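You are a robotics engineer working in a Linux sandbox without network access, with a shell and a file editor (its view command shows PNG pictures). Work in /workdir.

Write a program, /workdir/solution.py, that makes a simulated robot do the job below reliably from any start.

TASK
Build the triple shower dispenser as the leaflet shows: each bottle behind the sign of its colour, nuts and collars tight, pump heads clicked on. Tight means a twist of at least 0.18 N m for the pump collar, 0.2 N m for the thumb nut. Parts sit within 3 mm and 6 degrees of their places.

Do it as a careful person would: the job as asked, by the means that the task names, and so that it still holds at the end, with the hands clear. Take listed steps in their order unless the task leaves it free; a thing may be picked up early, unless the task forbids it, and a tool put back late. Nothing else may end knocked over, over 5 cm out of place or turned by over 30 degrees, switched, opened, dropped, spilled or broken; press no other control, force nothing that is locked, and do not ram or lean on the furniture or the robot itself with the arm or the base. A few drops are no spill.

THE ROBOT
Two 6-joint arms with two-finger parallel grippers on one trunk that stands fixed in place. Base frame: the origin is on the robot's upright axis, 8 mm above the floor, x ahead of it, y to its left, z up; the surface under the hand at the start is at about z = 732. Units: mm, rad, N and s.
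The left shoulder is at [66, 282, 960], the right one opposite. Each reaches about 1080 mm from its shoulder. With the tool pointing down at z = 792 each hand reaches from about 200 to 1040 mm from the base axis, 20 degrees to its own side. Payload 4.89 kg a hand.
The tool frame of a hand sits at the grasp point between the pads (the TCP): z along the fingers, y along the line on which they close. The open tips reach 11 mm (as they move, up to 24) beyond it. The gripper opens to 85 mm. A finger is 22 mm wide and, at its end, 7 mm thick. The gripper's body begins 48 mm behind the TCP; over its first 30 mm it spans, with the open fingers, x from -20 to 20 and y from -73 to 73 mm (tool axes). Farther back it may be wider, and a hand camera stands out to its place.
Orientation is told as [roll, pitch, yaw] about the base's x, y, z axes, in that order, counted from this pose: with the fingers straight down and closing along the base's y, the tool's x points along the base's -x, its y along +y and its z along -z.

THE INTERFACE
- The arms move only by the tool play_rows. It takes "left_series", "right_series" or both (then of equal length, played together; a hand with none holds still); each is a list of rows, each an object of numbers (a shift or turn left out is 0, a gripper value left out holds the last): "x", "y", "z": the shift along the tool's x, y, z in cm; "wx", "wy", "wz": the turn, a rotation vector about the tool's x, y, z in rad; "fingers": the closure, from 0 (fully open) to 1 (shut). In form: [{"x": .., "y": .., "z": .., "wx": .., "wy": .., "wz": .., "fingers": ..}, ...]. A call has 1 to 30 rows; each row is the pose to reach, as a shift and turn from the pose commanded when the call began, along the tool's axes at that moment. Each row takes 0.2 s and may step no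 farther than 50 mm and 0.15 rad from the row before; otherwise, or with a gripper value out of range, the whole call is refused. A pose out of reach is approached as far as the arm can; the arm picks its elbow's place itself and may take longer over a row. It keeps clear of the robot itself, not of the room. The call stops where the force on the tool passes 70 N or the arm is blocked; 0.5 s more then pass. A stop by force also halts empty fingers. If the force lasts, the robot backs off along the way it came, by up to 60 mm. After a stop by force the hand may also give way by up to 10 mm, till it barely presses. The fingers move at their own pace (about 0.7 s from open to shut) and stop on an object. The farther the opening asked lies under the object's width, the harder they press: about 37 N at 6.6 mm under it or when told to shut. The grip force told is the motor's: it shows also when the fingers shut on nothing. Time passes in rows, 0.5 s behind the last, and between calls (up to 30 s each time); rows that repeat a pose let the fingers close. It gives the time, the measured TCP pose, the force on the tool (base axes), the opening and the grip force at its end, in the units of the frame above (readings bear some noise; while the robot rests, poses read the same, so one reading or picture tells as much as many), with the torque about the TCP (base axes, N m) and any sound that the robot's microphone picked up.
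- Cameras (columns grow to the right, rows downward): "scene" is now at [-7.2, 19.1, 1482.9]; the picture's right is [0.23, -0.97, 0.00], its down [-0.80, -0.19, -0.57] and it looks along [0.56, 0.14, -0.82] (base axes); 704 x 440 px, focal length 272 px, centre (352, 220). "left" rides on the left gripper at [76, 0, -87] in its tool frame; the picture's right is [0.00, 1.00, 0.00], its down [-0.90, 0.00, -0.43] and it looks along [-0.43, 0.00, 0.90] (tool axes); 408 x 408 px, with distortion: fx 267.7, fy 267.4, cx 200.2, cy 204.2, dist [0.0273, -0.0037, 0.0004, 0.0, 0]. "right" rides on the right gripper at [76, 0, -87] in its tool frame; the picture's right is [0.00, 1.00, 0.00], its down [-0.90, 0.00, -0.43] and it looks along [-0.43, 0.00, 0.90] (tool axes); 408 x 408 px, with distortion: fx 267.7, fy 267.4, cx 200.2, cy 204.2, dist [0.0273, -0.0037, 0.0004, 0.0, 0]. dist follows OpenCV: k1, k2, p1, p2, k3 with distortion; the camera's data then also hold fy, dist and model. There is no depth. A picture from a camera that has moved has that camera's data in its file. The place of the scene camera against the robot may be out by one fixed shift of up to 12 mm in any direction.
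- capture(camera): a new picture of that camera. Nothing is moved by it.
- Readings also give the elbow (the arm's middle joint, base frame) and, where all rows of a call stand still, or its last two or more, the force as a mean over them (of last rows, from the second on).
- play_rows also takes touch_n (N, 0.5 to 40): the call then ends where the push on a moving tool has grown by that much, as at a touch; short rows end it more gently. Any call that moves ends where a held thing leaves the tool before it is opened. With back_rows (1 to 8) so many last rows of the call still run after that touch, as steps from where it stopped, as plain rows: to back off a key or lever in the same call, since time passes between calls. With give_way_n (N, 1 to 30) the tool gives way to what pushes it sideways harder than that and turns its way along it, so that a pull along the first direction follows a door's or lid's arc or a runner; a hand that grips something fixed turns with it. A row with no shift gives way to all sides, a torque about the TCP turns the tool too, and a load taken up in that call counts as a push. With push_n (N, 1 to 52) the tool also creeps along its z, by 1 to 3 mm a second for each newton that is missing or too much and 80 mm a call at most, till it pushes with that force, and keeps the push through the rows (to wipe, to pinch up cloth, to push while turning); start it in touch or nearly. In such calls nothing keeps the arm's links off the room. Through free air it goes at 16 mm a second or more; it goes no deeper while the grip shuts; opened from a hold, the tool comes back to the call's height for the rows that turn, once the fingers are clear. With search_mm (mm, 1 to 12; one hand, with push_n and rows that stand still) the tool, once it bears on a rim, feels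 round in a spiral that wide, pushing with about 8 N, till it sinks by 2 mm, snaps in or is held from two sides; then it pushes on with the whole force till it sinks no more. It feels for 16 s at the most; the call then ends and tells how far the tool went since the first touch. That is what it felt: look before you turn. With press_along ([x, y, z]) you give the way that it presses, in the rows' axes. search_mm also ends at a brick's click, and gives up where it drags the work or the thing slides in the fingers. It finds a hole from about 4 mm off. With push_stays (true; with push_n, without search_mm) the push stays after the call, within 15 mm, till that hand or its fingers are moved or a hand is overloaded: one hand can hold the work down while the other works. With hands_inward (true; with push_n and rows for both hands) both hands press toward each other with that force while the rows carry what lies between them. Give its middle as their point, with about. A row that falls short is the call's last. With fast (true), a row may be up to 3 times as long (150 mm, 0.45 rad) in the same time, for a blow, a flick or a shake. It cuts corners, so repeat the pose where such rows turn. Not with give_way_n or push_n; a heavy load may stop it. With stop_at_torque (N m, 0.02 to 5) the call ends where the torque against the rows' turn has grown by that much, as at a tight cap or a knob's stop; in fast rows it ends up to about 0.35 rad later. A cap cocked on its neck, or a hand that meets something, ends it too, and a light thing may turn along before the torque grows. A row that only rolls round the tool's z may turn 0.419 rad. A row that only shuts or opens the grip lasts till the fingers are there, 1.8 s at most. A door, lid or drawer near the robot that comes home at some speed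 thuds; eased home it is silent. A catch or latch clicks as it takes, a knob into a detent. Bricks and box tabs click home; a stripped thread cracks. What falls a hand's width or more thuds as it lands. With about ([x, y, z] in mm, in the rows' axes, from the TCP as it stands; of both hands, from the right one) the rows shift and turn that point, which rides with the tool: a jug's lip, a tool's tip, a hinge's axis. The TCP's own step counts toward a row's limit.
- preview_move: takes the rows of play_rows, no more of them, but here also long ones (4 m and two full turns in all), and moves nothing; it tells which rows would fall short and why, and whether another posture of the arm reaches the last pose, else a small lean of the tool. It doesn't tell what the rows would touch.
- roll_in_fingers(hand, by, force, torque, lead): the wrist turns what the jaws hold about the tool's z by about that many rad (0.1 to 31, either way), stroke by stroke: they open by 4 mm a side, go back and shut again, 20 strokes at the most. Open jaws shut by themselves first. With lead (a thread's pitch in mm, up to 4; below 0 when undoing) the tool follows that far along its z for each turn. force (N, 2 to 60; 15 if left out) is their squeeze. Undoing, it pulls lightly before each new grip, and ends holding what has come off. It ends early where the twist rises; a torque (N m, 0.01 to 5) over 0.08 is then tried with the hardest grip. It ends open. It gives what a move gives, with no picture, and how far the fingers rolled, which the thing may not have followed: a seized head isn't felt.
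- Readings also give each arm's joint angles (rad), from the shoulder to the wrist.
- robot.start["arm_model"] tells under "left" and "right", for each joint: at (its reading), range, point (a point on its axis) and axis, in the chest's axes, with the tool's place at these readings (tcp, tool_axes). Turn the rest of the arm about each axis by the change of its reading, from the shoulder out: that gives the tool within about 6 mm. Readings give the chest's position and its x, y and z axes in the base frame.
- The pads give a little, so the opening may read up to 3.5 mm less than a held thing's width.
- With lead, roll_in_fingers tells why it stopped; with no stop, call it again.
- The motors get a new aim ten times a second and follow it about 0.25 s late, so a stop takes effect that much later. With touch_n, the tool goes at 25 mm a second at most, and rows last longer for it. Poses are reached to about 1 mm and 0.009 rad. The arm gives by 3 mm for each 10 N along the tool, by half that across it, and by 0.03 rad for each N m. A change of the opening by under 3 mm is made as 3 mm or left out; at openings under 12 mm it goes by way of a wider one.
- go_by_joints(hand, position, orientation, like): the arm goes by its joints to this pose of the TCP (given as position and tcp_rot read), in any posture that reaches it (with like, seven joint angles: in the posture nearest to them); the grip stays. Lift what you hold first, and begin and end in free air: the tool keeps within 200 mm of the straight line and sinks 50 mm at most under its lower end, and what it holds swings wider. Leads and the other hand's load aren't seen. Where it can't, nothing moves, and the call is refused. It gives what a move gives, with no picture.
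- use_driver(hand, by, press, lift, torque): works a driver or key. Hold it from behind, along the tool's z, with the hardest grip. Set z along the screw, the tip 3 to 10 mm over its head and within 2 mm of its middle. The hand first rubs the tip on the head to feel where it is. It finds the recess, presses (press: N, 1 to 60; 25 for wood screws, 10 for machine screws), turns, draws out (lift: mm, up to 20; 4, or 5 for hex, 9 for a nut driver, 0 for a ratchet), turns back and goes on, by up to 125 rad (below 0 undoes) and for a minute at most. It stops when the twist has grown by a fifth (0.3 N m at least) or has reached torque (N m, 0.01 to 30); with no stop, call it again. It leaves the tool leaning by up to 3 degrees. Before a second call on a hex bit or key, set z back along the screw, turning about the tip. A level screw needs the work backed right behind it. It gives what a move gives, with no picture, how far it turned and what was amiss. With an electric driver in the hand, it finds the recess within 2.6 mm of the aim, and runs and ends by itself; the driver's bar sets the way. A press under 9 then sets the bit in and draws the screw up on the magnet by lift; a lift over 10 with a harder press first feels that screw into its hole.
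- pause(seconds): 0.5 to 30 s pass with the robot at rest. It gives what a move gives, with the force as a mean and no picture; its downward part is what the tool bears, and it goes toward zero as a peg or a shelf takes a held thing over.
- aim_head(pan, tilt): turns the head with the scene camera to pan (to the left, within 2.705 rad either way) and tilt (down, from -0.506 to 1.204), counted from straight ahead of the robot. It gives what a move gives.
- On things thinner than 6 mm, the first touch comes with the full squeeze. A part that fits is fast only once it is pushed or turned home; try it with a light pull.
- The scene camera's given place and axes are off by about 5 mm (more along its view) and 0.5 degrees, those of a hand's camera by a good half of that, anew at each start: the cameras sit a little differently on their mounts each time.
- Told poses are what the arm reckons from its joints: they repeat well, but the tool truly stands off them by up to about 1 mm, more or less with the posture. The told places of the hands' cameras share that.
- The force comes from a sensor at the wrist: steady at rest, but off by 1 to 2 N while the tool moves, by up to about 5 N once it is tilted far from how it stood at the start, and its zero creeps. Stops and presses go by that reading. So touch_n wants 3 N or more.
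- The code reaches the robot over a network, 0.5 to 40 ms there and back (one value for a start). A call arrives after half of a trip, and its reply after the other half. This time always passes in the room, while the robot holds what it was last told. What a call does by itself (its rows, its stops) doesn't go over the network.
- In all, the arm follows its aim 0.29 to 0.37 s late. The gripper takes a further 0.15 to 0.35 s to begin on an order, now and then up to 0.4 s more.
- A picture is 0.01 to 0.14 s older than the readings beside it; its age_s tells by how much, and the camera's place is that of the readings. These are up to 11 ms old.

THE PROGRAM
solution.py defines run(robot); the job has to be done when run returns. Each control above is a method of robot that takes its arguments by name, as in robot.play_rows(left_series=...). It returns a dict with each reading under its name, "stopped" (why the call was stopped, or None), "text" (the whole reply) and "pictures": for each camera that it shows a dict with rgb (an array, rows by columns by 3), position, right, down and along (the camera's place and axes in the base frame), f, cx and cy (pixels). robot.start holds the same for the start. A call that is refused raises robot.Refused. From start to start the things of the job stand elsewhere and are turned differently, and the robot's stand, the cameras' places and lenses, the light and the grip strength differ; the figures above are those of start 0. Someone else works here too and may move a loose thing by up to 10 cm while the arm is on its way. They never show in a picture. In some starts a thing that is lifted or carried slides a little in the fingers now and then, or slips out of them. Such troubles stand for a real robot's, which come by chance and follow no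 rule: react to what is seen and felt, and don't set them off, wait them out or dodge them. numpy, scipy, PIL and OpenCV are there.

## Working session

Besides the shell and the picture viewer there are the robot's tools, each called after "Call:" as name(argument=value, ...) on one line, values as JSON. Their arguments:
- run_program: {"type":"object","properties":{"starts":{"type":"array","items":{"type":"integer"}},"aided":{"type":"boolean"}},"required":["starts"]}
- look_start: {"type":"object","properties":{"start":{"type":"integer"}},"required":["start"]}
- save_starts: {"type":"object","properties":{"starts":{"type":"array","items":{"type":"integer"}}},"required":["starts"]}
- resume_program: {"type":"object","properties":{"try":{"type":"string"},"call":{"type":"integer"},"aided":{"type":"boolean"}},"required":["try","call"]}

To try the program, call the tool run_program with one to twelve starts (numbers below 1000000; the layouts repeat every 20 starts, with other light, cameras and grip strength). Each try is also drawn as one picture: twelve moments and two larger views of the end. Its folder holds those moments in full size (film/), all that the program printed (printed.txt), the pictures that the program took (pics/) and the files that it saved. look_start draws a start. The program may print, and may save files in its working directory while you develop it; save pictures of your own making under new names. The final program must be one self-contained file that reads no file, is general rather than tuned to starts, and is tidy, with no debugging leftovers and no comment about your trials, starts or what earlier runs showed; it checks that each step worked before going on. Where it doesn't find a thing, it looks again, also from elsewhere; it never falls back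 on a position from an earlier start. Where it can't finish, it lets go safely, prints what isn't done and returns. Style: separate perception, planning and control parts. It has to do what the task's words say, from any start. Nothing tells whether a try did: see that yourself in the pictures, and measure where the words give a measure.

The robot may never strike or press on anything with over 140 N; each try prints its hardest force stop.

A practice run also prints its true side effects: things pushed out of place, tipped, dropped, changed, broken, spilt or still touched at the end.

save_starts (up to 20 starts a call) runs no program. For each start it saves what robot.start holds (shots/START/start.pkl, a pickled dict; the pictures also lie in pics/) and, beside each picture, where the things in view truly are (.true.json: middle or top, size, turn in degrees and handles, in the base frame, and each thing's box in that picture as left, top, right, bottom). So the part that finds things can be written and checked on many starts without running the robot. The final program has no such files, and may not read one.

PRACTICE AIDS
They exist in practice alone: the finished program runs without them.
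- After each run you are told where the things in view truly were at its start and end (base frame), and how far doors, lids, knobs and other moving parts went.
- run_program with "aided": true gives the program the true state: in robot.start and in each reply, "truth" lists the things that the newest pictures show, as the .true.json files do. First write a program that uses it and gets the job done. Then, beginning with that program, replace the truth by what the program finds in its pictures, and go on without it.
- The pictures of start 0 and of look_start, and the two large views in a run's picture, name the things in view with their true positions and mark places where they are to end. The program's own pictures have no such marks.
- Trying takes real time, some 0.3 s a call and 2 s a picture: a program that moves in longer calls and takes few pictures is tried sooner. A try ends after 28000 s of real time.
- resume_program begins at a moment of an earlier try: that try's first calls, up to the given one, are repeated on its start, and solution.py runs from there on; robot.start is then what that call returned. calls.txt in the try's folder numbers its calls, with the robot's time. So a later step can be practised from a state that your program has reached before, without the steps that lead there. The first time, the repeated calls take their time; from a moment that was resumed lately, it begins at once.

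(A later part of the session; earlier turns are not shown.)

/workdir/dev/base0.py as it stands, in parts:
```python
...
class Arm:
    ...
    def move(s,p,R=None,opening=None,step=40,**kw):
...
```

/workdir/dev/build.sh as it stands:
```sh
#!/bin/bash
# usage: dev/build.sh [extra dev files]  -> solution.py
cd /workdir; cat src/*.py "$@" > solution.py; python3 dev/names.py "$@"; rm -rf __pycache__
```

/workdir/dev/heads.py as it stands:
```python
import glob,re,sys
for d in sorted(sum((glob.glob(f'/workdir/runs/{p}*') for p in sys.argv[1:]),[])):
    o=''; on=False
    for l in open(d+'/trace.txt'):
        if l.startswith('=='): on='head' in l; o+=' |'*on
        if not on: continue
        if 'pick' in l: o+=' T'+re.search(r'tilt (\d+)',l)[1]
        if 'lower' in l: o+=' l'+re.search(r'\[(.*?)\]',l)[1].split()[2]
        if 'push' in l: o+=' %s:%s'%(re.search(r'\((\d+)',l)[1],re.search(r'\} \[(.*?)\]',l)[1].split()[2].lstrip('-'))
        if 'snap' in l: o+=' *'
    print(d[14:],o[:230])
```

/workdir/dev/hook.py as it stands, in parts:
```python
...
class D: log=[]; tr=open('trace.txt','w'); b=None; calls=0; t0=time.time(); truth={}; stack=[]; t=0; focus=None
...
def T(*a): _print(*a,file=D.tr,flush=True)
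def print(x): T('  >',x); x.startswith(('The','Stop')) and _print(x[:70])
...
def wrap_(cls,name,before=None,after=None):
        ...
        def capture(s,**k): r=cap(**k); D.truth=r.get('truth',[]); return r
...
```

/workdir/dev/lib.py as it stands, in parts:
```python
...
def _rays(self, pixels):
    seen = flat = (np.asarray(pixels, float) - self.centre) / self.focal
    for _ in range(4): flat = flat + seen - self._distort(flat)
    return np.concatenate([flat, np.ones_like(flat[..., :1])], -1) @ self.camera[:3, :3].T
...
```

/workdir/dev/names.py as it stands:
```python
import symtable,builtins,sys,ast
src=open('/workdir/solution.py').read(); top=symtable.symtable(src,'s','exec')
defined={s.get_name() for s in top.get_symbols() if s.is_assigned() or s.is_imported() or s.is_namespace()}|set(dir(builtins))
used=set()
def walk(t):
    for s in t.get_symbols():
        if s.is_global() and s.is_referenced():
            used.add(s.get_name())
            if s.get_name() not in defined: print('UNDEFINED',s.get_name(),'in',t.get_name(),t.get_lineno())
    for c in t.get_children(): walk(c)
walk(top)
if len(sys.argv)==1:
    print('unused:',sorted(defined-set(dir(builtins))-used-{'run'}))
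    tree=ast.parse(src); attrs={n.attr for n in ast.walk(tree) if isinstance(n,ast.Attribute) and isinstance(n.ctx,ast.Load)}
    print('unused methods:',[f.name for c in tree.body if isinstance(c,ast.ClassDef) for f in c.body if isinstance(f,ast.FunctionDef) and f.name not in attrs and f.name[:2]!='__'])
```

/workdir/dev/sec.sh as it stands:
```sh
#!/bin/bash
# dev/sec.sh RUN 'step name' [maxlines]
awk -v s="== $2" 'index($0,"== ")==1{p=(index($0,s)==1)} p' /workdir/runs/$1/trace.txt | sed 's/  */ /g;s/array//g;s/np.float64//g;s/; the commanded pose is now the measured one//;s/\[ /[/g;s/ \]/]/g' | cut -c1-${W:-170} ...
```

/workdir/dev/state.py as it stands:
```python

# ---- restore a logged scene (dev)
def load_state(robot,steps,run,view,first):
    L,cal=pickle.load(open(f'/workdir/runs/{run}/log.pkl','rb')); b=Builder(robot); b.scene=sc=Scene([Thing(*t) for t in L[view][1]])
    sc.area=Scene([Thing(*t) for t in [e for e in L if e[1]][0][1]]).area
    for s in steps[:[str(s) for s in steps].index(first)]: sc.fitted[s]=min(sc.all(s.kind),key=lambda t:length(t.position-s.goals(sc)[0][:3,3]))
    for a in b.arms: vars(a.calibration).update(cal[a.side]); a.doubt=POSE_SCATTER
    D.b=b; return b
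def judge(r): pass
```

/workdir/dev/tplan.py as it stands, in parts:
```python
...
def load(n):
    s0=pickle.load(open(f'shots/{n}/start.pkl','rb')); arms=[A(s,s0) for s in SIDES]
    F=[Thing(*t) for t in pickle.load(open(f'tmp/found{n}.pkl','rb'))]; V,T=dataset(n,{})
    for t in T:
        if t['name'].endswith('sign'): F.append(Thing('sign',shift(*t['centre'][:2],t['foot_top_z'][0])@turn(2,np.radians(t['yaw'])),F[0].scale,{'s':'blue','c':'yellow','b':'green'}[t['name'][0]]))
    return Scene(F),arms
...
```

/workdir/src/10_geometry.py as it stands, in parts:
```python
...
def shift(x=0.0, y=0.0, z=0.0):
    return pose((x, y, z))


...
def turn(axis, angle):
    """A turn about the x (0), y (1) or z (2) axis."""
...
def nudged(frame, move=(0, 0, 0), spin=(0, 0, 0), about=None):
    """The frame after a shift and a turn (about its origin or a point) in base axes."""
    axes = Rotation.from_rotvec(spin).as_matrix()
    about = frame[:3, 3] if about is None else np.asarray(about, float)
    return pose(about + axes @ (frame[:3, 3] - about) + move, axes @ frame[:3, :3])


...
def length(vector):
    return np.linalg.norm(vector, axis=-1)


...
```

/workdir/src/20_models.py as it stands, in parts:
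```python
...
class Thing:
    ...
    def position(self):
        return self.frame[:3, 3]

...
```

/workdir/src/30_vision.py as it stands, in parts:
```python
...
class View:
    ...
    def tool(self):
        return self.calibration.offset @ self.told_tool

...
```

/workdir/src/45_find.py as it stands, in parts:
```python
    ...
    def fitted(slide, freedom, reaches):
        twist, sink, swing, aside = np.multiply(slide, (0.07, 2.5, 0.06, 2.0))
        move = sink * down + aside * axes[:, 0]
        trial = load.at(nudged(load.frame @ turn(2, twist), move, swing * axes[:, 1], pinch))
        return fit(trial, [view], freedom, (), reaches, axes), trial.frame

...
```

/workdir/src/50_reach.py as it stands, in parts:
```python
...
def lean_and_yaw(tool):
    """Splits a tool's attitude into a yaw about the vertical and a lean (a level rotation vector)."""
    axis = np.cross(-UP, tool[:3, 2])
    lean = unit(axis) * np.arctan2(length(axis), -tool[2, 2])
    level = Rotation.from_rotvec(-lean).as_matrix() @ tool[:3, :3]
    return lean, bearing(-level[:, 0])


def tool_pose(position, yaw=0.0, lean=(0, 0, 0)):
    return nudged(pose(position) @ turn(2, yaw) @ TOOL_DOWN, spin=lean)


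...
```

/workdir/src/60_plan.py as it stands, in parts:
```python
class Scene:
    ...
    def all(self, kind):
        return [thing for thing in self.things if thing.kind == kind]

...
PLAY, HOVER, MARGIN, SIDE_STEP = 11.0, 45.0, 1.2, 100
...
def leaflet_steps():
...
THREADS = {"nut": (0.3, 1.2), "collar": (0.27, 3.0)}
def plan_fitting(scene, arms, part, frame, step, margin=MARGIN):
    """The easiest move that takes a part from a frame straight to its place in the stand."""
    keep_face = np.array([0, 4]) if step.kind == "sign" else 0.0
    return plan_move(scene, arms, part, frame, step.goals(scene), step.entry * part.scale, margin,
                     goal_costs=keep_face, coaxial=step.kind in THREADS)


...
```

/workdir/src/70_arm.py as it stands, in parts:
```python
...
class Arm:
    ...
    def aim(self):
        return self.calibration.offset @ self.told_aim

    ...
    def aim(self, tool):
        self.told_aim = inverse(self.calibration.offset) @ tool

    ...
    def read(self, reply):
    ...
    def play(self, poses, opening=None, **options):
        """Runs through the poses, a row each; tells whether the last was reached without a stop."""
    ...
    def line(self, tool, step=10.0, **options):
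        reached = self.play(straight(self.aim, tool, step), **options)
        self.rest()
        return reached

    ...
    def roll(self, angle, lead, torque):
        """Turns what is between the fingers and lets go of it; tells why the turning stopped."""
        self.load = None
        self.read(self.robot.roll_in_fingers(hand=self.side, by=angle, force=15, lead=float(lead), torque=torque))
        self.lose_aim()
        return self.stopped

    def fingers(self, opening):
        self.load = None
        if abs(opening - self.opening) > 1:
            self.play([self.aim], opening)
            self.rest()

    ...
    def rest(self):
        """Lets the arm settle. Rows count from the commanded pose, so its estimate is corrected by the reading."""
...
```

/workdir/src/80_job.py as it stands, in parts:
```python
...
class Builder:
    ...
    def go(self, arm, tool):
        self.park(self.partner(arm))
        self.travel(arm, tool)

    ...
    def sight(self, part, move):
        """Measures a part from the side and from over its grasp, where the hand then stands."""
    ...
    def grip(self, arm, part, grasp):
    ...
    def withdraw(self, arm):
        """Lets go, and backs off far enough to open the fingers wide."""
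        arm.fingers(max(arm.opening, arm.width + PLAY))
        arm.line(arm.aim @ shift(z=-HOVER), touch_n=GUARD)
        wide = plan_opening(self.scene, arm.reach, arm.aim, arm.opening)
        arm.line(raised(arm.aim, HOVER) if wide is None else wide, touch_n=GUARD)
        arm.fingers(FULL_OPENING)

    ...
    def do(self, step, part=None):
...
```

```bash
cd /workdir && for d in runs/050_*; do echo $(basename $d); grep '^@.*nut' $d/trace.txt; done; grep '^@.*collar' runs/050_start2{42,34}/trace.txt -h; W=150 dev/sec.sh 050_start242 'left nut' 26 | grep -E 'roll|~|==|lower|verify'
```

```text
050_start233
@ left nut 0.8:0.25
@ right nut 0.5:0.16 1.4:0.11 2.3:0.16 3.2:0.30
050_start234
@ left nut 0.9:0.07 1.8:0.03 2.7:0.04 3.4:0.11 4.4:-0.02 5.1:0.03 6.1:-0.01 6.8:-0.04 8.0:-0.06 8.6:0.02 9.6:-0.03 10.3:0.14
@ right nut 0.5:-0.01 1.6:-0.04 2.3:-0.11 3.3:0.06 3.8:0.07 4.8:0.00 5.6:0.17 6.4:0.09 7.2:0.05 8.0:0.09 8.7:0.08 9.6:0.21
050_start236
@ left nut 0.7:0.03 1.7:0.04 2.5:-0.11 3.1:-0.02 4.1:0.10 4.9:0.06 5.7:0.06 6.3:0.21 7.1:0.25
@ right nut 0.4:0.14 1.3:0.14 2.1:0.08 2.9:0.13 4.1:0.21
050_start237
@ left nut 0.7:0.23
@ right nut 0.8:0.10 1.7:0.14 2.5:0.07 3.4:0.07 4.3:0.07 5.3:0.09 6.2:0.11 6.8:0.11 7.8:0.12 8.8:0.07 9.6:0.09 10.4:0.07
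050_start242
@ left nut 0.5:-0.04 1.7:-0.07 2.3:0.03 3.3:-0.03 4.0:0.14 4.8:0.05 5.6:0.15 6.4:0.13 7.1:0.25
@ right nut 0.4:0.12 1.2:0.11 2.1:0.07 3.0:0.03 4.0:0.15 4.9:0.14 5.8:0.09 6.8:-0.05 7.3:-0.02 8.4:-0.01 9.6:-0.09 10.2:-0.12
050_start245
@ left nut 0.6:0.27
@ right nut 0.5:0.19 1.1:0.21
050_start255
@ left nut 1.0:-0.03 1.5:0.09 2.3:0.11 3.1:0.14 4.0:0.24
@ right nut 0.5:0.09 1.4:0.09 2.1:0.11 3.0:0.13 3.7:0.14 4.4:0.28
050_start261
@ left nut 0.7:0.07 1.5:0.05 2.3:0.09 3.0:0.10 4.1:0.14 5.0:0.05 6.0:-0.07 6.9:0.02 7.6:0.04 8.7:-0.06 9.3:-0.10 10.5:0.05
@ right nut 1.0:0.00 1.7:-0.01 2.5:0.17 3.3:0.06 4.1:0.13 4.9:0.23
@ left collar 1.0:-0.01 2.0:-0.01 2.5:-0.01 3.6:0.00 4.4:0.09 5.2:0.10 6.0:0.12 6.8:0.17 7.3:0.21 8.3:0.28
@ middle collar 1.0:0.00 2.0:0.00 2.8:0.01 3.4:0.11 3.8:0.35
@ right collar 0.5:0.01 1.5:0.01 2.5:0.02 3.0:0.16 3.4:0.36
@ left collar 0.9:-0.01 1.7:-0.01 2.5:0.01 3.2:0.12 4.0:0.14 4.8:0.16 5.6:0.17 6.2:0.20 7.4:0.23
@ middle collar 0.9:0.01 1.7:0.02 2.5:0.01 3.2:0.19 3.6:0.36
@ right collar 1.0:0.00 2.1:0.01 2.3:0.18 2.8:0.33
== left nut view 81 call 438 t 706 real 1005
 lower [-0.3 0.1 6.8] [0.1 -0. 0.1] [0.2 0.1 0.7]
 roll 31 18.326 7 [-0.5 1.2 -3.2] [-0.5 -0.6 -150.4]
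 roll 31 15.708 6 [0.6 1.6 -1.] [-0.3 0. 0.4]
 ~ t908.9 the twist at the wrist rose to the torque asked for | heard open 35.9 [892.4 88.4 869.] [-0.1 -0.3 0.5]
 roll 31 0.489 2 [0. 1.5 0.4] [-0.9 -0.5 -156.3]
 verify 0.80 [-0.2 0.2 0.1] [0. 0. -0.]
```

```bash
cd /workdir; grep -E '^== (left nut|right nut|left insert)' runs/050_start234/trace.txt; W=110 dev/sec.sh 050_start234 'left nut' 26 | grep -E 'roll|lower'; cat > dev/x_nut.py <<'E'

def nut_truth(arm,part):
    c=[t for t in arm.robot.capture(camera=arm.side)['truth'] if 'nut' in t['name'] and length(t['centre']-part.pivot)<20]
    return c[0]['yaw'] if c else None
def rep_(arm,part,tag):
    arm.resting=False; arm.rest(); T('@',tag,'F',arm.force,'tq',100*np.array(arm.reply[arm.side+'_torque']),'open %.1f'%arm.opening,'yaw %.1f'%np.degrees(lean_and_yaw(arm.tool)[1]),'nut',nut_truth(arm,part))
def _run(robot):
    steps=leaflet_steps(); b=load_state(robot,steps,'050_start234',VIEW,'left insert'); sc=b.scene
    for step,part in sc.fitted.items():
        if step.kind in THREADS:
            sc.tried_grips=[]; move=plan_fitting(sc,b.arms,part,part.frame,step); arm=move.arm; tool=part.frame@move.grasp.frame
            b.sight(part,move); rep_(arm,part,'hover'); b.grip(arm,part,move.grasp); arm.load=None; rep_(arm,part,'grip')
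            for k in range(8):
                arm.play([arm.aim@turn(2,0.025)]); rep_(arm,part,k)
                if arm.reply[arm.side+'_torque'][2]>0.3: break
            for q in (0.3,0.3,0.45,0.6):
                arm.roll(6,1.2,q); T(arm.reply['text'][:0]); rep_(arm,part,('roll',q))
                arm.line(tool_pose((*part.position[:2],tool[2,3]),lean_and_yaw(arm.aim)[1]))
            b.withdraw(arm)
E
V=$(grep '^== left insert' runs/050_start234/trace.txt | awk '{print $5-1}'); echo "VIEW=$V" >> dev/x_nut.py; C=$(grep '^== left insert' runs/050_start234/trace.txt | awk '{print $7}'); sed -n "$((C-5)),$((C))p" runs/050_start234/calls.txt; dev/build.sh dev/hook.py dev/state.py dev/x_nut.py
```

```text
== left nut view 75 call 401 t 656 real 984
== right nut view 87 call 490 t 972 real 1558
== left insert view 93 call 535 t 1215 real 2055
 lower [0.4 0.2 -0.5] [-0.1 -0.2 -0.3] [-0.2 0.5 0.6]
 lower [-0.2 0.3 8.7] [0.1 -0.3 0.1] [-0.5 -0.9 -1.1]
 roll 31 18.326 7 [-0.1 0.2 -3.4] [-0.4 0.2 -150.1]
 roll 31 15.708 6 [-1.2 0.1 -4.] [-0.2 0.4 0.4]
 roll 31 8.447 5 [-0.2 0.6 -2.5] [-0.2 0.1 105.2]
530 1210.5 s capture
531 1214.0 s play_rows
532 1215.1 s pause
533 1215.1 s capture
534 1218.7 s play_rows
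535 1219.7 s pause
```

Call:
resume_program(try="050_start234", call=532, aided=true)

```text
start 234: the program ran to its end; ended at 1569 s after 146 calls; force stops 0; side effects: none; picture: runs/051_start234/film.png
truly, at the start (base frame, mm): dispenser stand middle [573.0, -68.0, 793.0], turned -98.0 degrees; drip tray middle [487.0, 374.0, 741.0], turned -20.0 degrees; square bottle middle [555.0, 221.0, 790.0], turned -126.0 degrees; shampoo sign middle [456.0, 149.0, 751.0], turned -92.0 degrees; pump insert middle [560.0, -346.0, 807.0], turned -95.0 degrees; square bottle middle [647.0, 205.0, 790.0], turned -104.0 degrees; conditioner sign middle [461.0, 283.0, 751.0], turned -92.0 degrees; pump insert middle [555.0, -401.0, 807.0], turned -95.0 degrees; square bottle middle [706.0, 107.0, 790.0], turned -108.0 degrees; body wash sign middle [459.0, 216.0, 751.0], turned -92.0 degrees; pump insert middle [550.0, -455.0, 807.0], turned -95.0 degrees; locking bar middle [378.0, -31.0, 748.0], turned -80.0 degrees; pump collar middle [604.0, -279.0, 740.0], turned -35.0 degrees; pump head middle [394.0, -245.0, 753.0], turned 141.0 degrees; pump collar middle [505.0, -269.0, 740.0], turned 60.0 degrees; pump head middle [389.0, -325.0, 753.0], turned -89.0 degrees
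truly, at the end (base frame, mm): dispenser stand middle [573.0, -69.0, 793.0], turned -98.0 degrees; drip tray middle [547.0, -66.0, 751.0], turned -98.0 degrees; square bottle middle [615.0, -8.0, 800.0], turned 171.0 degrees; shampoo sign middle [521.0, 4.0, 755.0], turned -98.0 degrees; pump insert middle [560.0, -346.0, 807.0], turned -95.0 degrees; square bottle middle [606.0, -74.0, 800.0], turned -98.0 degrees; conditioner sign middle [512.0, -61.0, 755.0], turned -98.0 degrees; pump insert middle [555.0, -401.0, 807.0], turned -95.0 degrees; square bottle middle [597.0, -139.0, 800.0], turned -98.0 degrees; body wash sign middle [503.0, -125.0, 755.0], turned -98.0 degrees; pump insert middle [550.0, -455.0, 807.0], turned -95.0 degrees; locking bar middle [606.0, -74.0, 836.0], turned -98.0 degrees; pump collar middle [604.0, -279.0, 740.0], turned -35.0 degrees; pump head middle [394.0, -245.0, 753.0], turned 141.0 degrees; pump collar middle [505.0, -269.0, 740.0], turned 60.0 degrees; pump head middle [389.0, -325.0, 753.0], turned -89.0 degrees
```

```bash
cd /workdir && grep -E '^@|roll|!!|Error' runs/051*/trace.txt | tr -s ' ' | cut -c1-120
```

```text
@ hover F [-0.5 -1.1 -1.2] tq [15. -6. -1.] open 85.1 yaw -22.6 nut None
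@ grip F [-0.4 -0.4 -0.2] tq [23. -7. 5.] open 25.5 yaw -22.9 nut None
@ 0 F [-0.9 -0.4 -0.2] tq [ 28. -16. 7.] open 25.5 yaw -24.3 nut None
@ 1 F [-0.3 -1.4 -0.9] tq [30. -6. 0.] open 25.5 yaw -25.8 nut None
@ 2 F [-0.4 -0.4 -0.7] tq [-12. 0. 2.] open 25.5 yaw -27.3 nut None
@ 3 F [-0.5 -0.4 -0.7] tq [30. -9. -1.] open 25.5 yaw -28.5 nut None
@ 4 F [-0.8 -1.4 -1.1] tq [ 36. -14. -10.] open 25.3 yaw -30.1 nut None
@ 5 F [-0.6 -0.9 -0.6] tq [-7. 0. -8.] open 25.3 yaw -31.6 nut None
@ 6 F [-0.4 -1. 0. ] tq [ 33. -12. 1.] open 25.3 yaw -33.1 nut None
@ 7 F [-0.5 -1.4 -0.3] tq [ 37. -13. 1.] open 24.9 yaw -34.0 nut None
 roll 6 0.0 2 [ 0.3 -0.3 0. ] [ 0.4 0.2 -3.2]
@ ('roll', 0.3) F [ 0.1 -1. -0.6] tq [14. 5. -3.] open 38.1 yaw -37.2 nut None
 roll 6 0.0 2 [0.1 0. 0. ] [-0. -0. -0.6]
@ ('roll', 0.3) F [-0.5 -1.5 -0.8] tq [21. -6. -1.] open 38.1 yaw -37.8 nut None
 roll 6 3.072 6 [ 0.1 0.2 -0.5] [ -0. -0. -37.4]
@ ('roll', 0.45) F [-0.2 -1.3 -0.6] tq [18. 0. -3.] open 38.5 yaw -75.1 nut None
 roll 6 6.004 6 [-0.2 0.1 -0.8] [-0.1 0.2 16.3]
@ ('roll', 0.6) F [-0.2 -1.5 -0.5] tq [21. -2. -2.] open 38.5 yaw -58.8 nut None
@ hover F [-0.2 1.3 0.6] tq [-20. -4. 1.] open 85.1 yaw 7.2 nut None
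@ grip F [-0.5 1.2 0.4] tq [ 3. -4. 7.] open 25.5 yaw 7.4 nut None
@ 0 F [-0.1 1.1 0.4] tq [-44. 2. 15.] open 25.5 yaw 6.0 nut None
@ 1 F [-0.1 1.2 0.4] tq [-38. -6. 23.] open 25.5 yaw 4.4 nut None
@ 2 F [-0.1 1.1 0.6] tq [-40. -2. 12.] open 25.5 yaw 3.1 nut None
@ 3 F [-0.7 0.3 1.5] tq [-11. 7. 7.] open 25.5 yaw 1.5 nut None
@ 4 F [-0.6 0.1 1.2] tq [1. 3. 4.] open 25.5 yaw 0.2 nut None
@ 5 F [-0.5 0.6 0.6] tq [5. 0. 5.] open 25.5 yaw -1.2 nut None
@ 6 F [-0.5 0.4 1.2] tq [-21. 3. 3.] open 25.5 yaw -2.6 nut None
@ 7 F [-0.7 0.5 1. ] tq [5. 1. 2.] open 25.5 yaw -4.2 nut None
 roll 6 0.017 2 [-0.5 0. 0.1] [ 0.1 -0. -13.5]
@ ('roll', 0.3) F [ 0.1 1.3 -0.2] tq [-20. 1. 0.] open 39.2 yaw -17.7 nut None
 roll 6 0.0 2 [-0.1 -0.1 -0.1] [ 0. -0. -3.3]
@ ('roll', 0.3) F [0. 0.8 0. ] tq [-13. 0. 0.] open 38.5 yaw -21.0 nut None
 roll 6 3.665 4 [-0.2 -0.4 -0.4] [ -0. -0. -29.7]
@ ('roll', 0.45) F [ 0.1 1.1 -0.1] tq [-18. 1. 0.] open 38.1 yaw -50.8 nut None
 roll 6 2.932 5 [-0.6 0.2 -0.5] [ 0.3 0. -12.6]
@ ('roll', 0.6) F [ 0.2 0.8 -0.2] tq [-14. 3. 1.] open 37.6 yaw -63.4 nut None
```

```bash
cd /workdir && python3 - <<'E'
s=open('dev/x_nut.py').read()
s=s.replace("sc=b.scene\n","sc=b.scene\n    robot.aim_head(pan=2.6,tilt=-0.4); [robot.capture(camera=c) for c in ('scene','left','right')]\n")
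s=s.replace("return c[0]['yaw'] if c else None","return (c[0]['yaw'],c[0]['centre'][2]) if c else None")
s=s.replace("range(8)","range(4)").replace("0.025","0.05").replace("(0.3,0.3,0.45,0.6)","(0.3,0.45,0.6,0.6)").replace("'F',arm.force,","")
open('dev/x_nut.py','w').write(s)
import glob,re
o=[]
for d in sorted(glob.glob('runs/04[79]_*')+glob.glob('runs/050_*')):
    k=None; r=[]
    for l in open(d+'/trace.txt'):
        if l.startswith('=='): k='nut' in l or 'collar' in l; r+=[0]*k
        if k and l.strip().startswith('roll'): r[-1]+=float(l.split()[2])
    o.append(d[-3:]+':'+' '.join('%.0f'%x for x in r))
print(' | '.join(o))
E
dev/build.sh dev/hook.py dev/state.py dev/x_nut.py
```

```text
200:39 39 11 11 11 | 201:31 33 11 11 11 | 202:35 35 14 14 14 | 203:32 32 11 11 11 | 205:43 39 14 14 14 | 215:33 33 13 13 13 | 218:36 36 14 14 14 | 219:35 36 14 14 14 | 235:33 33 13 13 13 | 224:46 46 11 11 11 | 225:39 41 14 14 14 | 226:42 42 13 13 13 | 227:38 38 14 14 15 | 228:39 39 13 13 13 | 229:33 33 11 11 11 | 230:44 44 11 11 11 | 231:37 36 11 11 11 | 232:46 45 15 15 15 | 233:41 41 14 14 14 | 234:42 42 15 16 14 | 236:38 38 11 11 11 | 237:44 44 | 242:35 34 14 14 14 | 245:41 40 14 14 14 | 255:33 33 13 13 12 | 261:31 31 11 11 10
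```

Call:
resume_program(try="050_start234", call=532, aided=true)

```text
start 234: the program ran to its end; ended at 1594 s after 121 calls; force stops 0; side effects: none; picture: runs/052_start234/film.png
truly, at the start (base frame, mm): dispenser stand middle [573.0, -68.0, 793.0], turned -98.0 degrees; drip tray middle [487.0, 374.0, 741.0], turned -20.0 degrees; square bottle middle [555.0, 221.0, 790.0], turned -126.0 degrees; shampoo sign middle [456.0, 149.0, 751.0], turned -92.0 degrees; pump insert middle [560.0, -346.0, 807.0], turned -95.0 degrees; square bottle middle [647.0, 205.0, 790.0], turned -104.0 degrees; conditioner sign middle [461.0, 283.0, 751.0], turned -92.0 degrees; pump insert middle [555.0, -401.0, 807.0], turned -95.0 degrees; square bottle middle [706.0, 107.0, 790.0], turned -108.0 degrees; body wash sign middle [459.0, 216.0, 751.0], turned -92.0 degrees; pump insert middle [550.0, -455.0, 807.0], turned -95.0 degrees; locking bar middle [378.0, -31.0, 748.0], turned -80.0 degrees; pump collar middle [604.0, -279.0, 740.0], turned -35.0 degrees; pump head middle [394.0, -245.0, 753.0], turned 141.0 degrees; pump collar middle [505.0, -269.0, 740.0], turned 60.0 degrees; pump head middle [389.0, -325.0, 753.0], turned -89.0 degrees
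truly, at the end (base frame, mm): dispenser stand middle [573.0, -69.0, 793.0], turned -98.0 degrees; drip tray middle [548.0, -66.0, 751.0], turned -98.0 degrees; square bottle middle [615.0, -8.0, 800.0], turned 171.0 degrees; shampoo sign middle [521.0, 4.0, 755.0], turned -98.0 degrees; pump insert middle [560.0, -346.0, 807.0], turned -95.0 degrees; square bottle middle [606.0, -73.0, 800.0], turned -98.0 degrees; conditioner sign middle [512.0, -60.0, 755.0], turned -98.0 degrees; pump insert middle [555.0, -401.0, 807.0], turned -95.0 degrees; square bottle middle [597.0, -139.0, 800.0], turned -98.0 degrees; body wash sign middle [503.0, -125.0, 755.0], turned -98.0 degrees; pump insert middle [550.0, -455.0, 807.0], turned -95.0 degrees; locking bar middle [606.0, -74.0, 836.0], turned -98.0 degrees; pump collar middle [604.0, -279.0, 740.0], turned -35.0 degrees; pump head middle [394.0, -245.0, 753.0], turned 141.0 degrees; pump collar middle [505.0, -269.0, 740.0], turned 60.0 degrees; pump head middle [389.0, -325.0, 753.0], turned -89.0 degrees
```

```bash
cd /workdir && grep -E '^@|roll|!!|Error' runs/052*/trace.txt | tr -s ' ' | cut -c1-100
```

```text
@ hover tq [11. 1. -2.] open 85.1 yaw -22.6 nut (-156.0, 846.0)
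@ grip tq [ 40. -7. -12.] open 25.5 yaw -22.9 nut (-156.0, 846.0)
@ 0 tq [50. -9. 2.] open 25.5 yaw -25.7 nut (-156.0, 846.0)
@ 1 tq [ 1. 1. -6.] open 25.5 yaw -28.5 nut (-156.0, 846.0)
@ 2 tq [27. 4. 1.] open 25.3 yaw -31.6 nut (-156.0, 846.0)
@ 3 tq [ 32. -14. 11.] open 24.9 yaw -34.1 nut (-156.0, 846.0)
 roll 6 0.0 2 [-0.2 0. -0.1] [ 0.3 -0.1 -4.5]
@ ('roll', 0.3) tq [16. 2. -2.] open 38.1 yaw -38.6 nut (-156.0, 846.0)
 roll 6 2.653 4 [-0.3 0.3 -0.2] [ 0.1 -0. 27.7]
@ ('roll', 0.45) tq [22. 5. -3.] open 38.5 yaw -10.8 nut (-157.0, 846.0)
 roll 6 6.004 6 [-0.6 0.2 -0.6] [-0. -0.1 17. ]
@ ('roll', 0.6) tq [21. -9. -2.] open 37.6 yaw 6.1 nut (-158.0, 846.0)
 roll 6 6.004 5 [-0.4 0.2 -0.6] [ -0. 0.2 -164.3]
@ ('roll', 0.6) tq [19. -2. -2.] open 39.2 yaw -158.2 nut (-159.0, 846.0)
@ hover tq [-17. -4. 1.] open 85.1 yaw 7.2 nut (165.0, 846.0)
@ grip tq [ 5. -10. 16.] open 25.5 yaw 7.4 nut (165.0, 846.0)
@ 0 tq [-28. 0. 26.] open 25.5 yaw 4.7 nut (165.0, 846.0)
@ 1 tq [-40. 4. 14.] open 25.5 yaw 1.8 nut (165.0, 846.0)
@ 2 tq [ 5. 1. 10.] open 25.5 yaw -1.2 nut (164.0, 846.0)
@ 3 tq [-37. 1. 12.] open 25.5 yaw -4.3 nut (164.0, 846.0)
 roll 6 0.14 2 [ 0. 0.1 -0.1] [ -0.3 0.4 -13.7]
@ ('roll', 0.3) tq [-15. -1. 0.] open 38.1 yaw -18.0 nut (164.0, 846.0)
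 roll 6 2.548 5 [ 0. 0. -0.4] [ 0.1 -0.5 31.7]
@ ('roll', 0.45) tq [-9. 6. -1.] open 38.1 yaw 13.7 nut (166.0, 846.0)
 roll 6 6.004 8 [ 0.1 -0.1 -0.8] [-0.2 0.3 18.7]
@ ('roll', 0.6) tq [-15. 4. 0.] open 37.6 yaw 32.4 nut (164.0, 846.0)
 roll 6 6.004 3 [-0.3 -0.2 -1. ] [ 0.1 0.1 -163.4]
@ ('roll', 0.6) tq [-18. 9. 1.] open 38.5 yaw -131.0 nut (162.0, 846.0)
```

```bash
cd /workdir; dev/build.sh >/dev/null; python3 dev/heads.py 050 | cut -c1-150; for r in 234 242; do grep -A40 '^== left collar' runs/050_start$r/trace.txt | grep -E '==|roll' | tr -s ' ' | head -7; done
```

```text
050_start233  | T0 l8.6 12:3.3 20:1.3 * 28:3.9 25:0. | T0 l8.3 12:3.7 * 20:5. 25:0.1 | T0 l9.2 12:3.6 20:0.9 * 28:5. 25:0.
050_start234  | T0 l10.9 8:3.8 12:0.1 20:1. * 28:4.1 25:0. | T0 l9.4 12:4. 20:0. 28:0.8 * 24:5. 25:0. | T0 T180 l-0.7 T135 l-2. T90 l-0.5 T90 l-0.1 T9
050_start236  | T0 l9.5 12:2.9 20:0.1 28:0.4 * 24:5.6 25:0. | T0 l9.9 12:3.2 20:0.1 28:0.4 * 24:5.5 25:0. | T0 l8.7 12:4.6 * 20:4. 25:0.
050_start237 
050_start242  | T0 l6.2 12:1.1 20:0. 28:0.1 * 24:5.9 25:0. | T0 l8.7 12:3.3 20:1.4 * 28:4.2 25:0.1 | T0 l7.7 12:3.9 20:0.6 * 28:4.2 25:0.
050_start245  | T120 l-0.1 T60 T60 l13.3 8:8.1 T0 12:0.7 * 20:4.8 25:0.1 | T30 l10. 12:4.3 20:0.7 28:1.1 * 24:3.9 25:0. | T15 l9.3 12:3.9 20:0.8 28:1.
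050_start255  | T0 l0.1 T0 15:0.3 l8.4 12:3.9 * 20:4. 25:0. | T0 l9. 12:3.5 20:1.2 * 28:4.3 25:0. | T0 15:0.1 l6.5 12:4. * 20:3.6 25:0.
050_start261  | T0 l8.1 12:3.8 * 20:4. 25:0. | T0 l8.2 12:1.7 20:1. 28:3.1 * 24:2.5 25:0.2 | T0 l8.6 12:3.9 20:1.3 * 28:4.7 25:0.4
== left collar view 111 call 646 t 1415 real 2360
 roll 31 15.307 8 [-0.3 -0.7 -6.8] [ 0.7 0.2 12.6]
== middle collar view 117 call 682 t 1547 real 2713
 roll 31 15.638 8 [ 0.4 0.3 -7.3] [ 0.3 -0.2 -1. ]
== right collar view 123 call 718 t 1677 real 3028
 roll 31 14.382 7 [-1.4 0.4 -6.4] [ -0.1 -0.2 -99.8]
== left head view 129 call 755 t 1799 real 3326
== left collar view 111 call 639 t 1340 real 2222
 roll 31 13.823 7 [ 0.5 0.2 -6. ] [ -0.3 0.8 -25.7]
== middle collar view 123 call 721 t 1541 real 2631
 roll 31 13.806 7 [-0.2 0.2 -6.6] [ -0.1 0. -17.5]
== right collar view 129 call 758 t 1662 real 2931
 roll 31 13.98 7 [ 0.8 0.4 -4.4] [ 0.1 0.4 -23.5]
== left head view 135 call 796 t 1792 real 3225
```

```bash
cd /workdir && sed -n 751,753p runs/050_start234/calls.txt; cat > dev/x_col.py <<'E'

def rep_(arm,part,tag):
    arm.resting=False; arm.rest(); tr=arm.robot.capture(camera=arm.side)['truth']
    T('@',tag,'tq %.2f'%arm.reply[arm.side+'_torque'][2],'yaw %.1f'%np.degrees(lean_and_yaw(arm.tool)[1]),[t['yaw'] for k in ('collar','bottle') for t in tr if k in t['name'] and length((t['centre']-part.pivot)[:2])<20])
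def _run(robot):
    steps=leaflet_steps(); b=load_state(robot,steps,'050_start234',128,'left head'); sc=b.scene
    robot.aim_head(pan=2.6,tilt=-0.4); [robot.capture(camera=c) for c in ('scene','left','right')]
    for step,part in sc.fitted.items():
        if step.kind=='collar':
            sc.tried_grips=[]; move=plan_fitting(sc,b.arms,part,part.frame,step); arm=move.arm; tool=part.frame@move.grasp.frame
            b.sight(part,move); rep_(arm,part,'hover'); b.grip(arm,part,move.grasp); arm.load=None
            for k in range(7):
                arm.play([arm.aim@turn(2,0.025)]); rep_(arm,part,k)
                if arm.reply[arm.side+'_torque'][2]>0.2: break
            for q in (0.27,0.35):
                arm.roll(6,3,q); rep_(arm,part,('roll',q,arm.reply.get('fingers rolled')))
                arm.line(tool_pose((*part.position[:2],tool[2,3]),lean_and_yaw(arm.aim)[1]))
            b.withdraw(arm)
E
dev/build.sh dev/hook.py dev/state.py dev/x_col.py
```

```text
751 1797.6 s play_rows
752 1798.7 s pause
753 1798.7 s capture
```

Call:
resume_program(try="050_start234", call=752, aided=true)

```text
start 234: the program ran to its end; ended at 2006 s after 124 calls; force stops 0; side effects: none; picture: runs/053_start234/film.png
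truly, at the start (base frame, mm): dispenser stand middle [573.0, -68.0, 793.0], turned -98.0 degrees; drip tray middle [487.0, 374.0, 741.0], turned -20.0 degrees; square bottle middle [555.0, 221.0, 790.0], turned -126.0 degrees; shampoo sign middle [456.0, 149.0, 751.0], turned -92.0 degrees; pump insert middle [560.0, -346.0, 807.0], turned -95.0 degrees; square bottle middle [647.0, 205.0, 790.0], turned -104.0 degrees; conditioner sign middle [461.0, 283.0, 751.0], turned -92.0 degrees; pump insert middle [555.0, -401.0, 807.0], turned -95.0 degrees; square bottle middle [706.0, 107.0, 790.0], turned -108.0 degrees; body wash sign middle [459.0, 216.0, 751.0], turned -92.0 degrees; pump insert middle [550.0, -455.0, 807.0], turned -95.0 degrees; locking bar middle [378.0, -31.0, 748.0], turned -80.0 degrees; pump collar middle [604.0, -279.0, 740.0], turned -35.0 degrees; pump head middle [394.0, -245.0, 753.0], turned 141.0 degrees; pump collar middle [505.0, -269.0, 740.0], turned 60.0 degrees; pump head middle [389.0, -325.0, 753.0], turned -89.0 degrees
truly, at the end (base frame, mm): dispenser stand middle [573.0, -69.0, 793.0], turned -98.0 degrees; drip tray middle [548.0, -66.0, 751.0], turned -98.0 degrees; square bottle middle [616.0, -9.0, 800.0], turned 170.0 degrees; shampoo sign middle [521.0, 4.0, 755.0], turned -98.0 degrees; pump insert middle [597.0, -138.0, 825.0], turned -73.0 degrees; square bottle middle [607.0, -73.0, 800.0], turned -100.0 degrees; conditioner sign middle [512.0, -60.0, 755.0], turned -98.0 degrees; pump insert middle [606.0, -73.0, 825.0], turned -56.0 degrees; square bottle middle [597.0, -138.0, 800.0], turned -100.0 degrees; body wash sign middle [503.0, -125.0, 755.0], turned -98.0 degrees; locking bar middle [607.0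, -74.0, 836.0], turned -98.0 degrees; pump collar middle [607.0, -73.0, 855.0], turned 81.0 degrees; pump collar middle [616.0, -9.0, 855.0], turned -83.0 degrees; pump collar middle [597.0, -138.0, 855.0], turned -40.0 degrees; thumb nut middle [589.0, -193.0, 846.0], turned 165.0 degrees; leaflet middle [802.0, -174.0, 863.0], turned -108.0 degrees
```

```bash
cd /workdir && dev/build.sh >/dev/null; grep -E '^@|crack|!!|Error' runs/053*/trace.txt | tr -s ' ' | cut -c1-100
```

```text
@ hover tq 0.00 yaw 22.2 [-81.0, 172.0]
@ 0 tq 0.01 yaw 20.5 [-82.0, 171.0]
@ 1 tq 0.01 yaw 19.3 [-84.0, 170.0]
@ 2 tq 0.33 yaw 18.2 [-84.0, 169.0]
@ ('roll', 0.27, 0.157) tq 0.00 yaw -1.5 [-81.0, 172.0]
@ ('roll', 0.35, 0.105) tq 0.00 yaw -23.2 [-83.0, 170.0]
@ hover tq 0.01 yaw 21.7 [83.0, -99.0]
@ 0 tq 0.03 yaw 20.7 [82.0, -100.0]
@ 1 tq 0.19 yaw 19.5 [81.0, -101.0]
@ 2 tq 0.47 yaw 18.3 [80.0, -101.0]
@ ('roll', 0.27, 0.017) tq 0.00 yaw 13.5 [84.0, -97.0]
@ ('roll', 0.35, 0.105) tq 0.00 yaw -9.3 [81.0, -100.0]
@ hover tq 0.00 yaw 22.1 [-33.0, -99.0]
@ 0 tq 0.02 yaw 20.6 [-35.0, -100.0]
@ 1 tq 0.28 yaw 19.6 [-36.0, -101.0]
@ ('roll', 0.27, 0.017) tq 0.01 yaw 13.8 [-36.0, -97.0]
@ ('roll', 0.35, 0.314) tq 0.01 yaw -9.7 [-40.0, -100.0]
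```

```bash
cd /workdir; cat > dev/x_col2.py <<'E'

def rel(arm,tag):
    tr=arm.robot.capture(camera=arm.side)['truth']; o=[]
    for s,p in D.b.scene.fitted.items():
        if s.kind=='collar':
            y=[[t['yaw'] for t in tr if k in t['name'] and length((t['centre']-p.pivot)[:2])<20] for k in ('collar','bottle')]
            o.append(int((y[0][0]-y[1][0])%360) if all(y) else y[0])
    T('@',tag,o)
wrap_(Arm,'push_down',after=lambda c,r,s,*a,**k:rel(s,('push',a[0],*k)))
wrap_(Builder,'lower',after=lambda c,r,s,arm,goal,*a:rel(arm,'lower %.1f'%(arm.load.position[2]-goal[2,3])))
wrap_(Builder,'withdraw',after=lambda c,r,s,arm:rel(arm,'withdraw'))
_low=Builder.lower
Builder.lower=lambda s,arm,goal,e:_low(s,arm,nudged(goal,OFF.pop(0) if OFF else (0,0,0)),e)
OFF=[(0,0,0),(2,1.5,0),(-2,-1.5,0)]
def _run(robot):
    steps=leaflet_steps(); b=load_state(robot,steps,'050_start234',128,'left head'); sc=b.scene
    robot.aim_head(pan=2.6,tilt=-0.4); [robot.capture(camera=c) for c in ('scene','left','right')]
    for step in steps[-3:]: b.do(step)
    for step,part in list(sc.fitted.items())[:-5]:
        if step.kind in THREADS:
            sc.tried_grips=[]; move=plan_fitting(sc,b.arms,part,part.frame,step); arm=move.arm; tool=part.frame@move.grasp.frame
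            arm.fingers(move.grasp.opening); b.go(arm,tool@shift(z=-HOVER)); b.grip(arm,part,move.grasp); arm.load=None; rel(arm,'grip '+str(step))
            for k in range(12 if step.kind=='nut' else 3): arm.play([arm.aim@turn(2,0.015)]); arm.rest()
            b.withdraw(arm)
E
dev/build.sh dev/hook.py dev/state.py dev/x_col2.py
```

```text
(no output)
```

Call:
resume_program(try="050_start234", call=752, aided=true)

```text
start 234: the program ran to its end; ended at 2208 s after 302 calls; force stops 0; side effects: none; picture: runs/054_start234/film.png
truly, at the start (base frame, mm): dispenser stand middle [573.0, -68.0, 793.0], turned -98.0 degrees; drip tray middle [487.0, 374.0, 741.0], turned -20.0 degrees; square bottle middle [555.0, 221.0, 790.0], turned -126.0 degrees; shampoo sign middle [456.0, 149.0, 751.0], turned -92.0 degrees; pump insert middle [560.0, -346.0, 807.0], turned -95.0 degrees; square bottle middle [647.0, 205.0, 790.0], turned -104.0 degrees; conditioner sign middle [461.0, 283.0, 751.0], turned -92.0 degrees; pump insert middle [555.0, -401.0, 807.0], turned -95.0 degrees; square bottle middle [706.0, 107.0, 790.0], turned -108.0 degrees; body wash sign middle [459.0, 216.0, 751.0], turned -92.0 degrees; pump insert middle [550.0, -455.0, 807.0], turned -95.0 degrees; locking bar middle [378.0, -31.0, 748.0], turned -80.0 degrees; pump collar middle [604.0, -279.0, 740.0], turned -35.0 degrees; pump head middle [394.0, -245.0, 753.0], turned 141.0 degrees; pump collar middle [505.0, -269.0, 740.0], turned 60.0 degrees; pump head middle [389.0, -325.0, 753.0], turned -89.0 degrees
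truly, at the end (base frame, mm): dispenser stand middle [573.0, -69.0, 793.0], turned -98.0 degrees; drip tray middle [548.0, -66.0, 751.0], turned -98.0 degrees; square bottle middle [616.0, -9.0, 800.0], turned 169.0 degrees; shampoo sign middle [521.0, 4.0, 755.0], turned -98.0 degrees; square bottle middle [607.0, -73.0, 800.0], turned -98.0 degrees; conditioner sign middle [513.0, -60.0, 755.0], turned -98.0 degrees; pump insert middle [607.0, -73.0, 825.0], turned -53.0 degrees; square bottle middle [598.0, -138.0, 800.0], turned -99.0 degrees; body wash sign middle [503.0, -125.0, 755.0], turned -98.0 degrees; pump insert middle [616.0, -8.0, 825.0], turned -50.0 degrees; locking bar middle [607.0, -74.0, 836.0], turned -98.0 degrees; pump collar middle [607.0, -73.0, 855.0], turned 84.0 degrees; pump head middle [595.0, -4.0, 892.0], turned -100.0 degrees; pump collar middle [616.0, -9.0, 855.0], turned -77.0 degrees; pump collar middle [598.0, -138.0, 855.0], turned -33.0 degrees; pump head middle [587.0, -70.0, 891.0], turned -98.0 degrees
```

```bash
cd /workdir && dev/build.sh >/dev/null; grep -E '^@|^==|crack|!!|Error' runs/054*/trace.txt | tr -s ' ' | cut -c1-60 | tr '\n' ';'
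```

```text
== left head view 0 call 2 t 1799 real 4;@ lower 10.0 [113, 182, 66];@ ('push', 12) [113, 182, 66];@ ('push', 20) [113, 182, 66];@ ('push', 28) [113, 182, 66];@ ('push', 25) [113, 182, 66];@ withdraw [113, 182, 66];== middle head view 9 call 51 t 1870 real 137;@ lower 11.6 [113, 182, 66];@ ('push', 8, 'search_mm') [113, 182, 66];@ lower 11.8 [113, 182, 66];@ ('push', 8, 'search_mm') [113, 182, 66];@ ('push', 12) [113, 182, 66];@ ('push', 20) [113, 182, 66];@ ('push', 28) [113, 182, 66];@ ('push', 24) [113, 182, 66];@ ('push', 25) [113, 182, 66];@ withdraw [113, 182, 66];== right head view 19 call 111 t 1991 real 506;@ lower 9.0 [113, 182, 66];@ ('push', 12) [113, 182, 66];@ ('push', 20) [113, 182, 66];@ ('push', 28) [113, 182, 66];@ ('push', 25) [113, 182, 66];@ withdraw [113, 182, []];@ grip left nut [113, 182, []];@ withdraw [114, 182, []];@ grip right nut [114, 182, 66];@ withdraw [114, 182, []];@ grip left collar [114, 182, 66];@ withdraw [114, 182, 66];
```

```bash
cd /workdir; cat > dev/x_col3.py <<'E'

D.last=None
def _rel(c,r,s,reply):
    if not D.b: return
    tr=reply.get('truth',[]); p=[p for k,p in D.b.scene.fitted.items() if k.kind=='collar'][0]
    y=[t['yaw'] for k in ('collar','bottle','insert') for t in tr if k in t['name'] and length((t['centre']-p.pivot)[:2])<20]
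    if y!=D.last: T('@ t%.0f'%D.t,D.stack[-2:],y,s.side,s.tool[:3,3]-p.position,s.force)
    D.last=y
wrap_(Arm,'read',after=_rel)
def _run(robot):
    steps=leaflet_steps(); b=load_state(robot,steps,'050_start234',128,'left head'); sc=b.scene
    robot.capture(camera='scene')
    for _ in range(4): b.arms[0].read(robot.pause(seconds=20))
    b.do(steps[-3])
E
dev/build.sh dev/hook.py dev/state.py dev/x_col3.py
```

```text
(no output)
```

Call:
resume_program(try="050_start234", call=752, aided=true)

```text
start 234: the program ran to its end; ended at 1961 s after 56 calls; force stops 0; side effects: none; picture: runs/055_start234/film.png
truly, at the start (base frame, mm): dispenser stand middle [573.0, -68.0, 793.0], turned -98.0 degrees; drip tray middle [487.0, 374.0, 741.0], turned -20.0 degrees; square bottle middle [555.0, 221.0, 790.0], turned -126.0 degrees; shampoo sign middle [456.0, 149.0, 751.0], turned -92.0 degrees; pump insert middle [560.0, -346.0, 807.0], turned -95.0 degrees; square bottle middle [647.0, 205.0, 790.0], turned -104.0 degrees; conditioner sign middle [461.0, 283.0, 751.0], turned -92.0 degrees; pump insert middle [555.0, -401.0, 807.0], turned -95.0 degrees; square bottle middle [706.0, 107.0, 790.0], turned -108.0 degrees; body wash sign middle [459.0, 216.0, 751.0], turned -92.0 degrees; pump insert middle [550.0, -455.0, 807.0], turned -95.0 degrees; locking bar middle [378.0, -31.0, 748.0], turned -80.0 degrees; pump collar middle [604.0, -279.0, 740.0], turned -35.0 degrees; pump head middle [394.0, -245.0, 753.0], turned 141.0 degrees; pump collar middle [505.0, -269.0, 740.0], turned 60.0 degrees; pump head middle [389.0, -325.0, 753.0], turned -89.0 degrees
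truly, at the end (base frame, mm): dispenser stand middle [573.0, -69.0, 793.0], turned -98.0 degrees; drip tray middle [548.0, -66.0, 751.0], turned -98.0 degrees; square bottle middle [616.0, -9.0, 800.0], turned 173.0 degrees; shampoo sign middle [521.0, 4.0, 755.0], turned -98.0 degrees; pump insert middle [597.0, -139.0, 825.0], turned -71.0 degrees; square bottle middle [607.0, -73.0, 800.0], turned -99.0 degrees; conditioner sign middle [512.0, -60.0, 755.0], turned -98.0 degrees; pump insert middle [606.0, -73.0, 825.0], turned -54.0 degrees; square bottle middle [597.0, -138.0, 800.0], turned -99.0 degrees; body wash sign middle [503.0, -125.0, 755.0], turned -98.0 degrees; pump insert middle [616.0, -9.0, 825.0], turned -52.0 degrees; locking bar middle [607.0, -74.0, 836.0], turned -98.0 degrees; pump collar middle [607.0, -73.0, 855.0], turned 83.0 degrees; pump head middle [596.0, -6.0, 892.0], turned -98.0 degrees; pump collar middle [616.0, -9.0, 855.0], turned -80.0 degrees; pump head middle [389.0, -325.0, 753.0], turned -89.0 degrees
```

```bash
cd /workdir && dev/build.sh >/dev/null; grep -E '^@|^==|lower|!!|Error' runs/055*/trace.txt | tr -s ' ' | cut -c1-120 | head -20
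```

```text
@ t1819 [] [-81.0, 172.0, -53.0] left [-236.5 710. 292.8] [ 0. -2.1 -0.7]
== left head view 0 call 6 t 1881 real 58
 lower [-0.1 0.2 9.5] [0.1 0. 0.3] [-0.1 0.6 0. ]
@ t1943 ['do', 'press'] [-80.0, 173.0, -52.0] right [ 0.9 0.3 68.2] [-2.7 0. 27.4]
```

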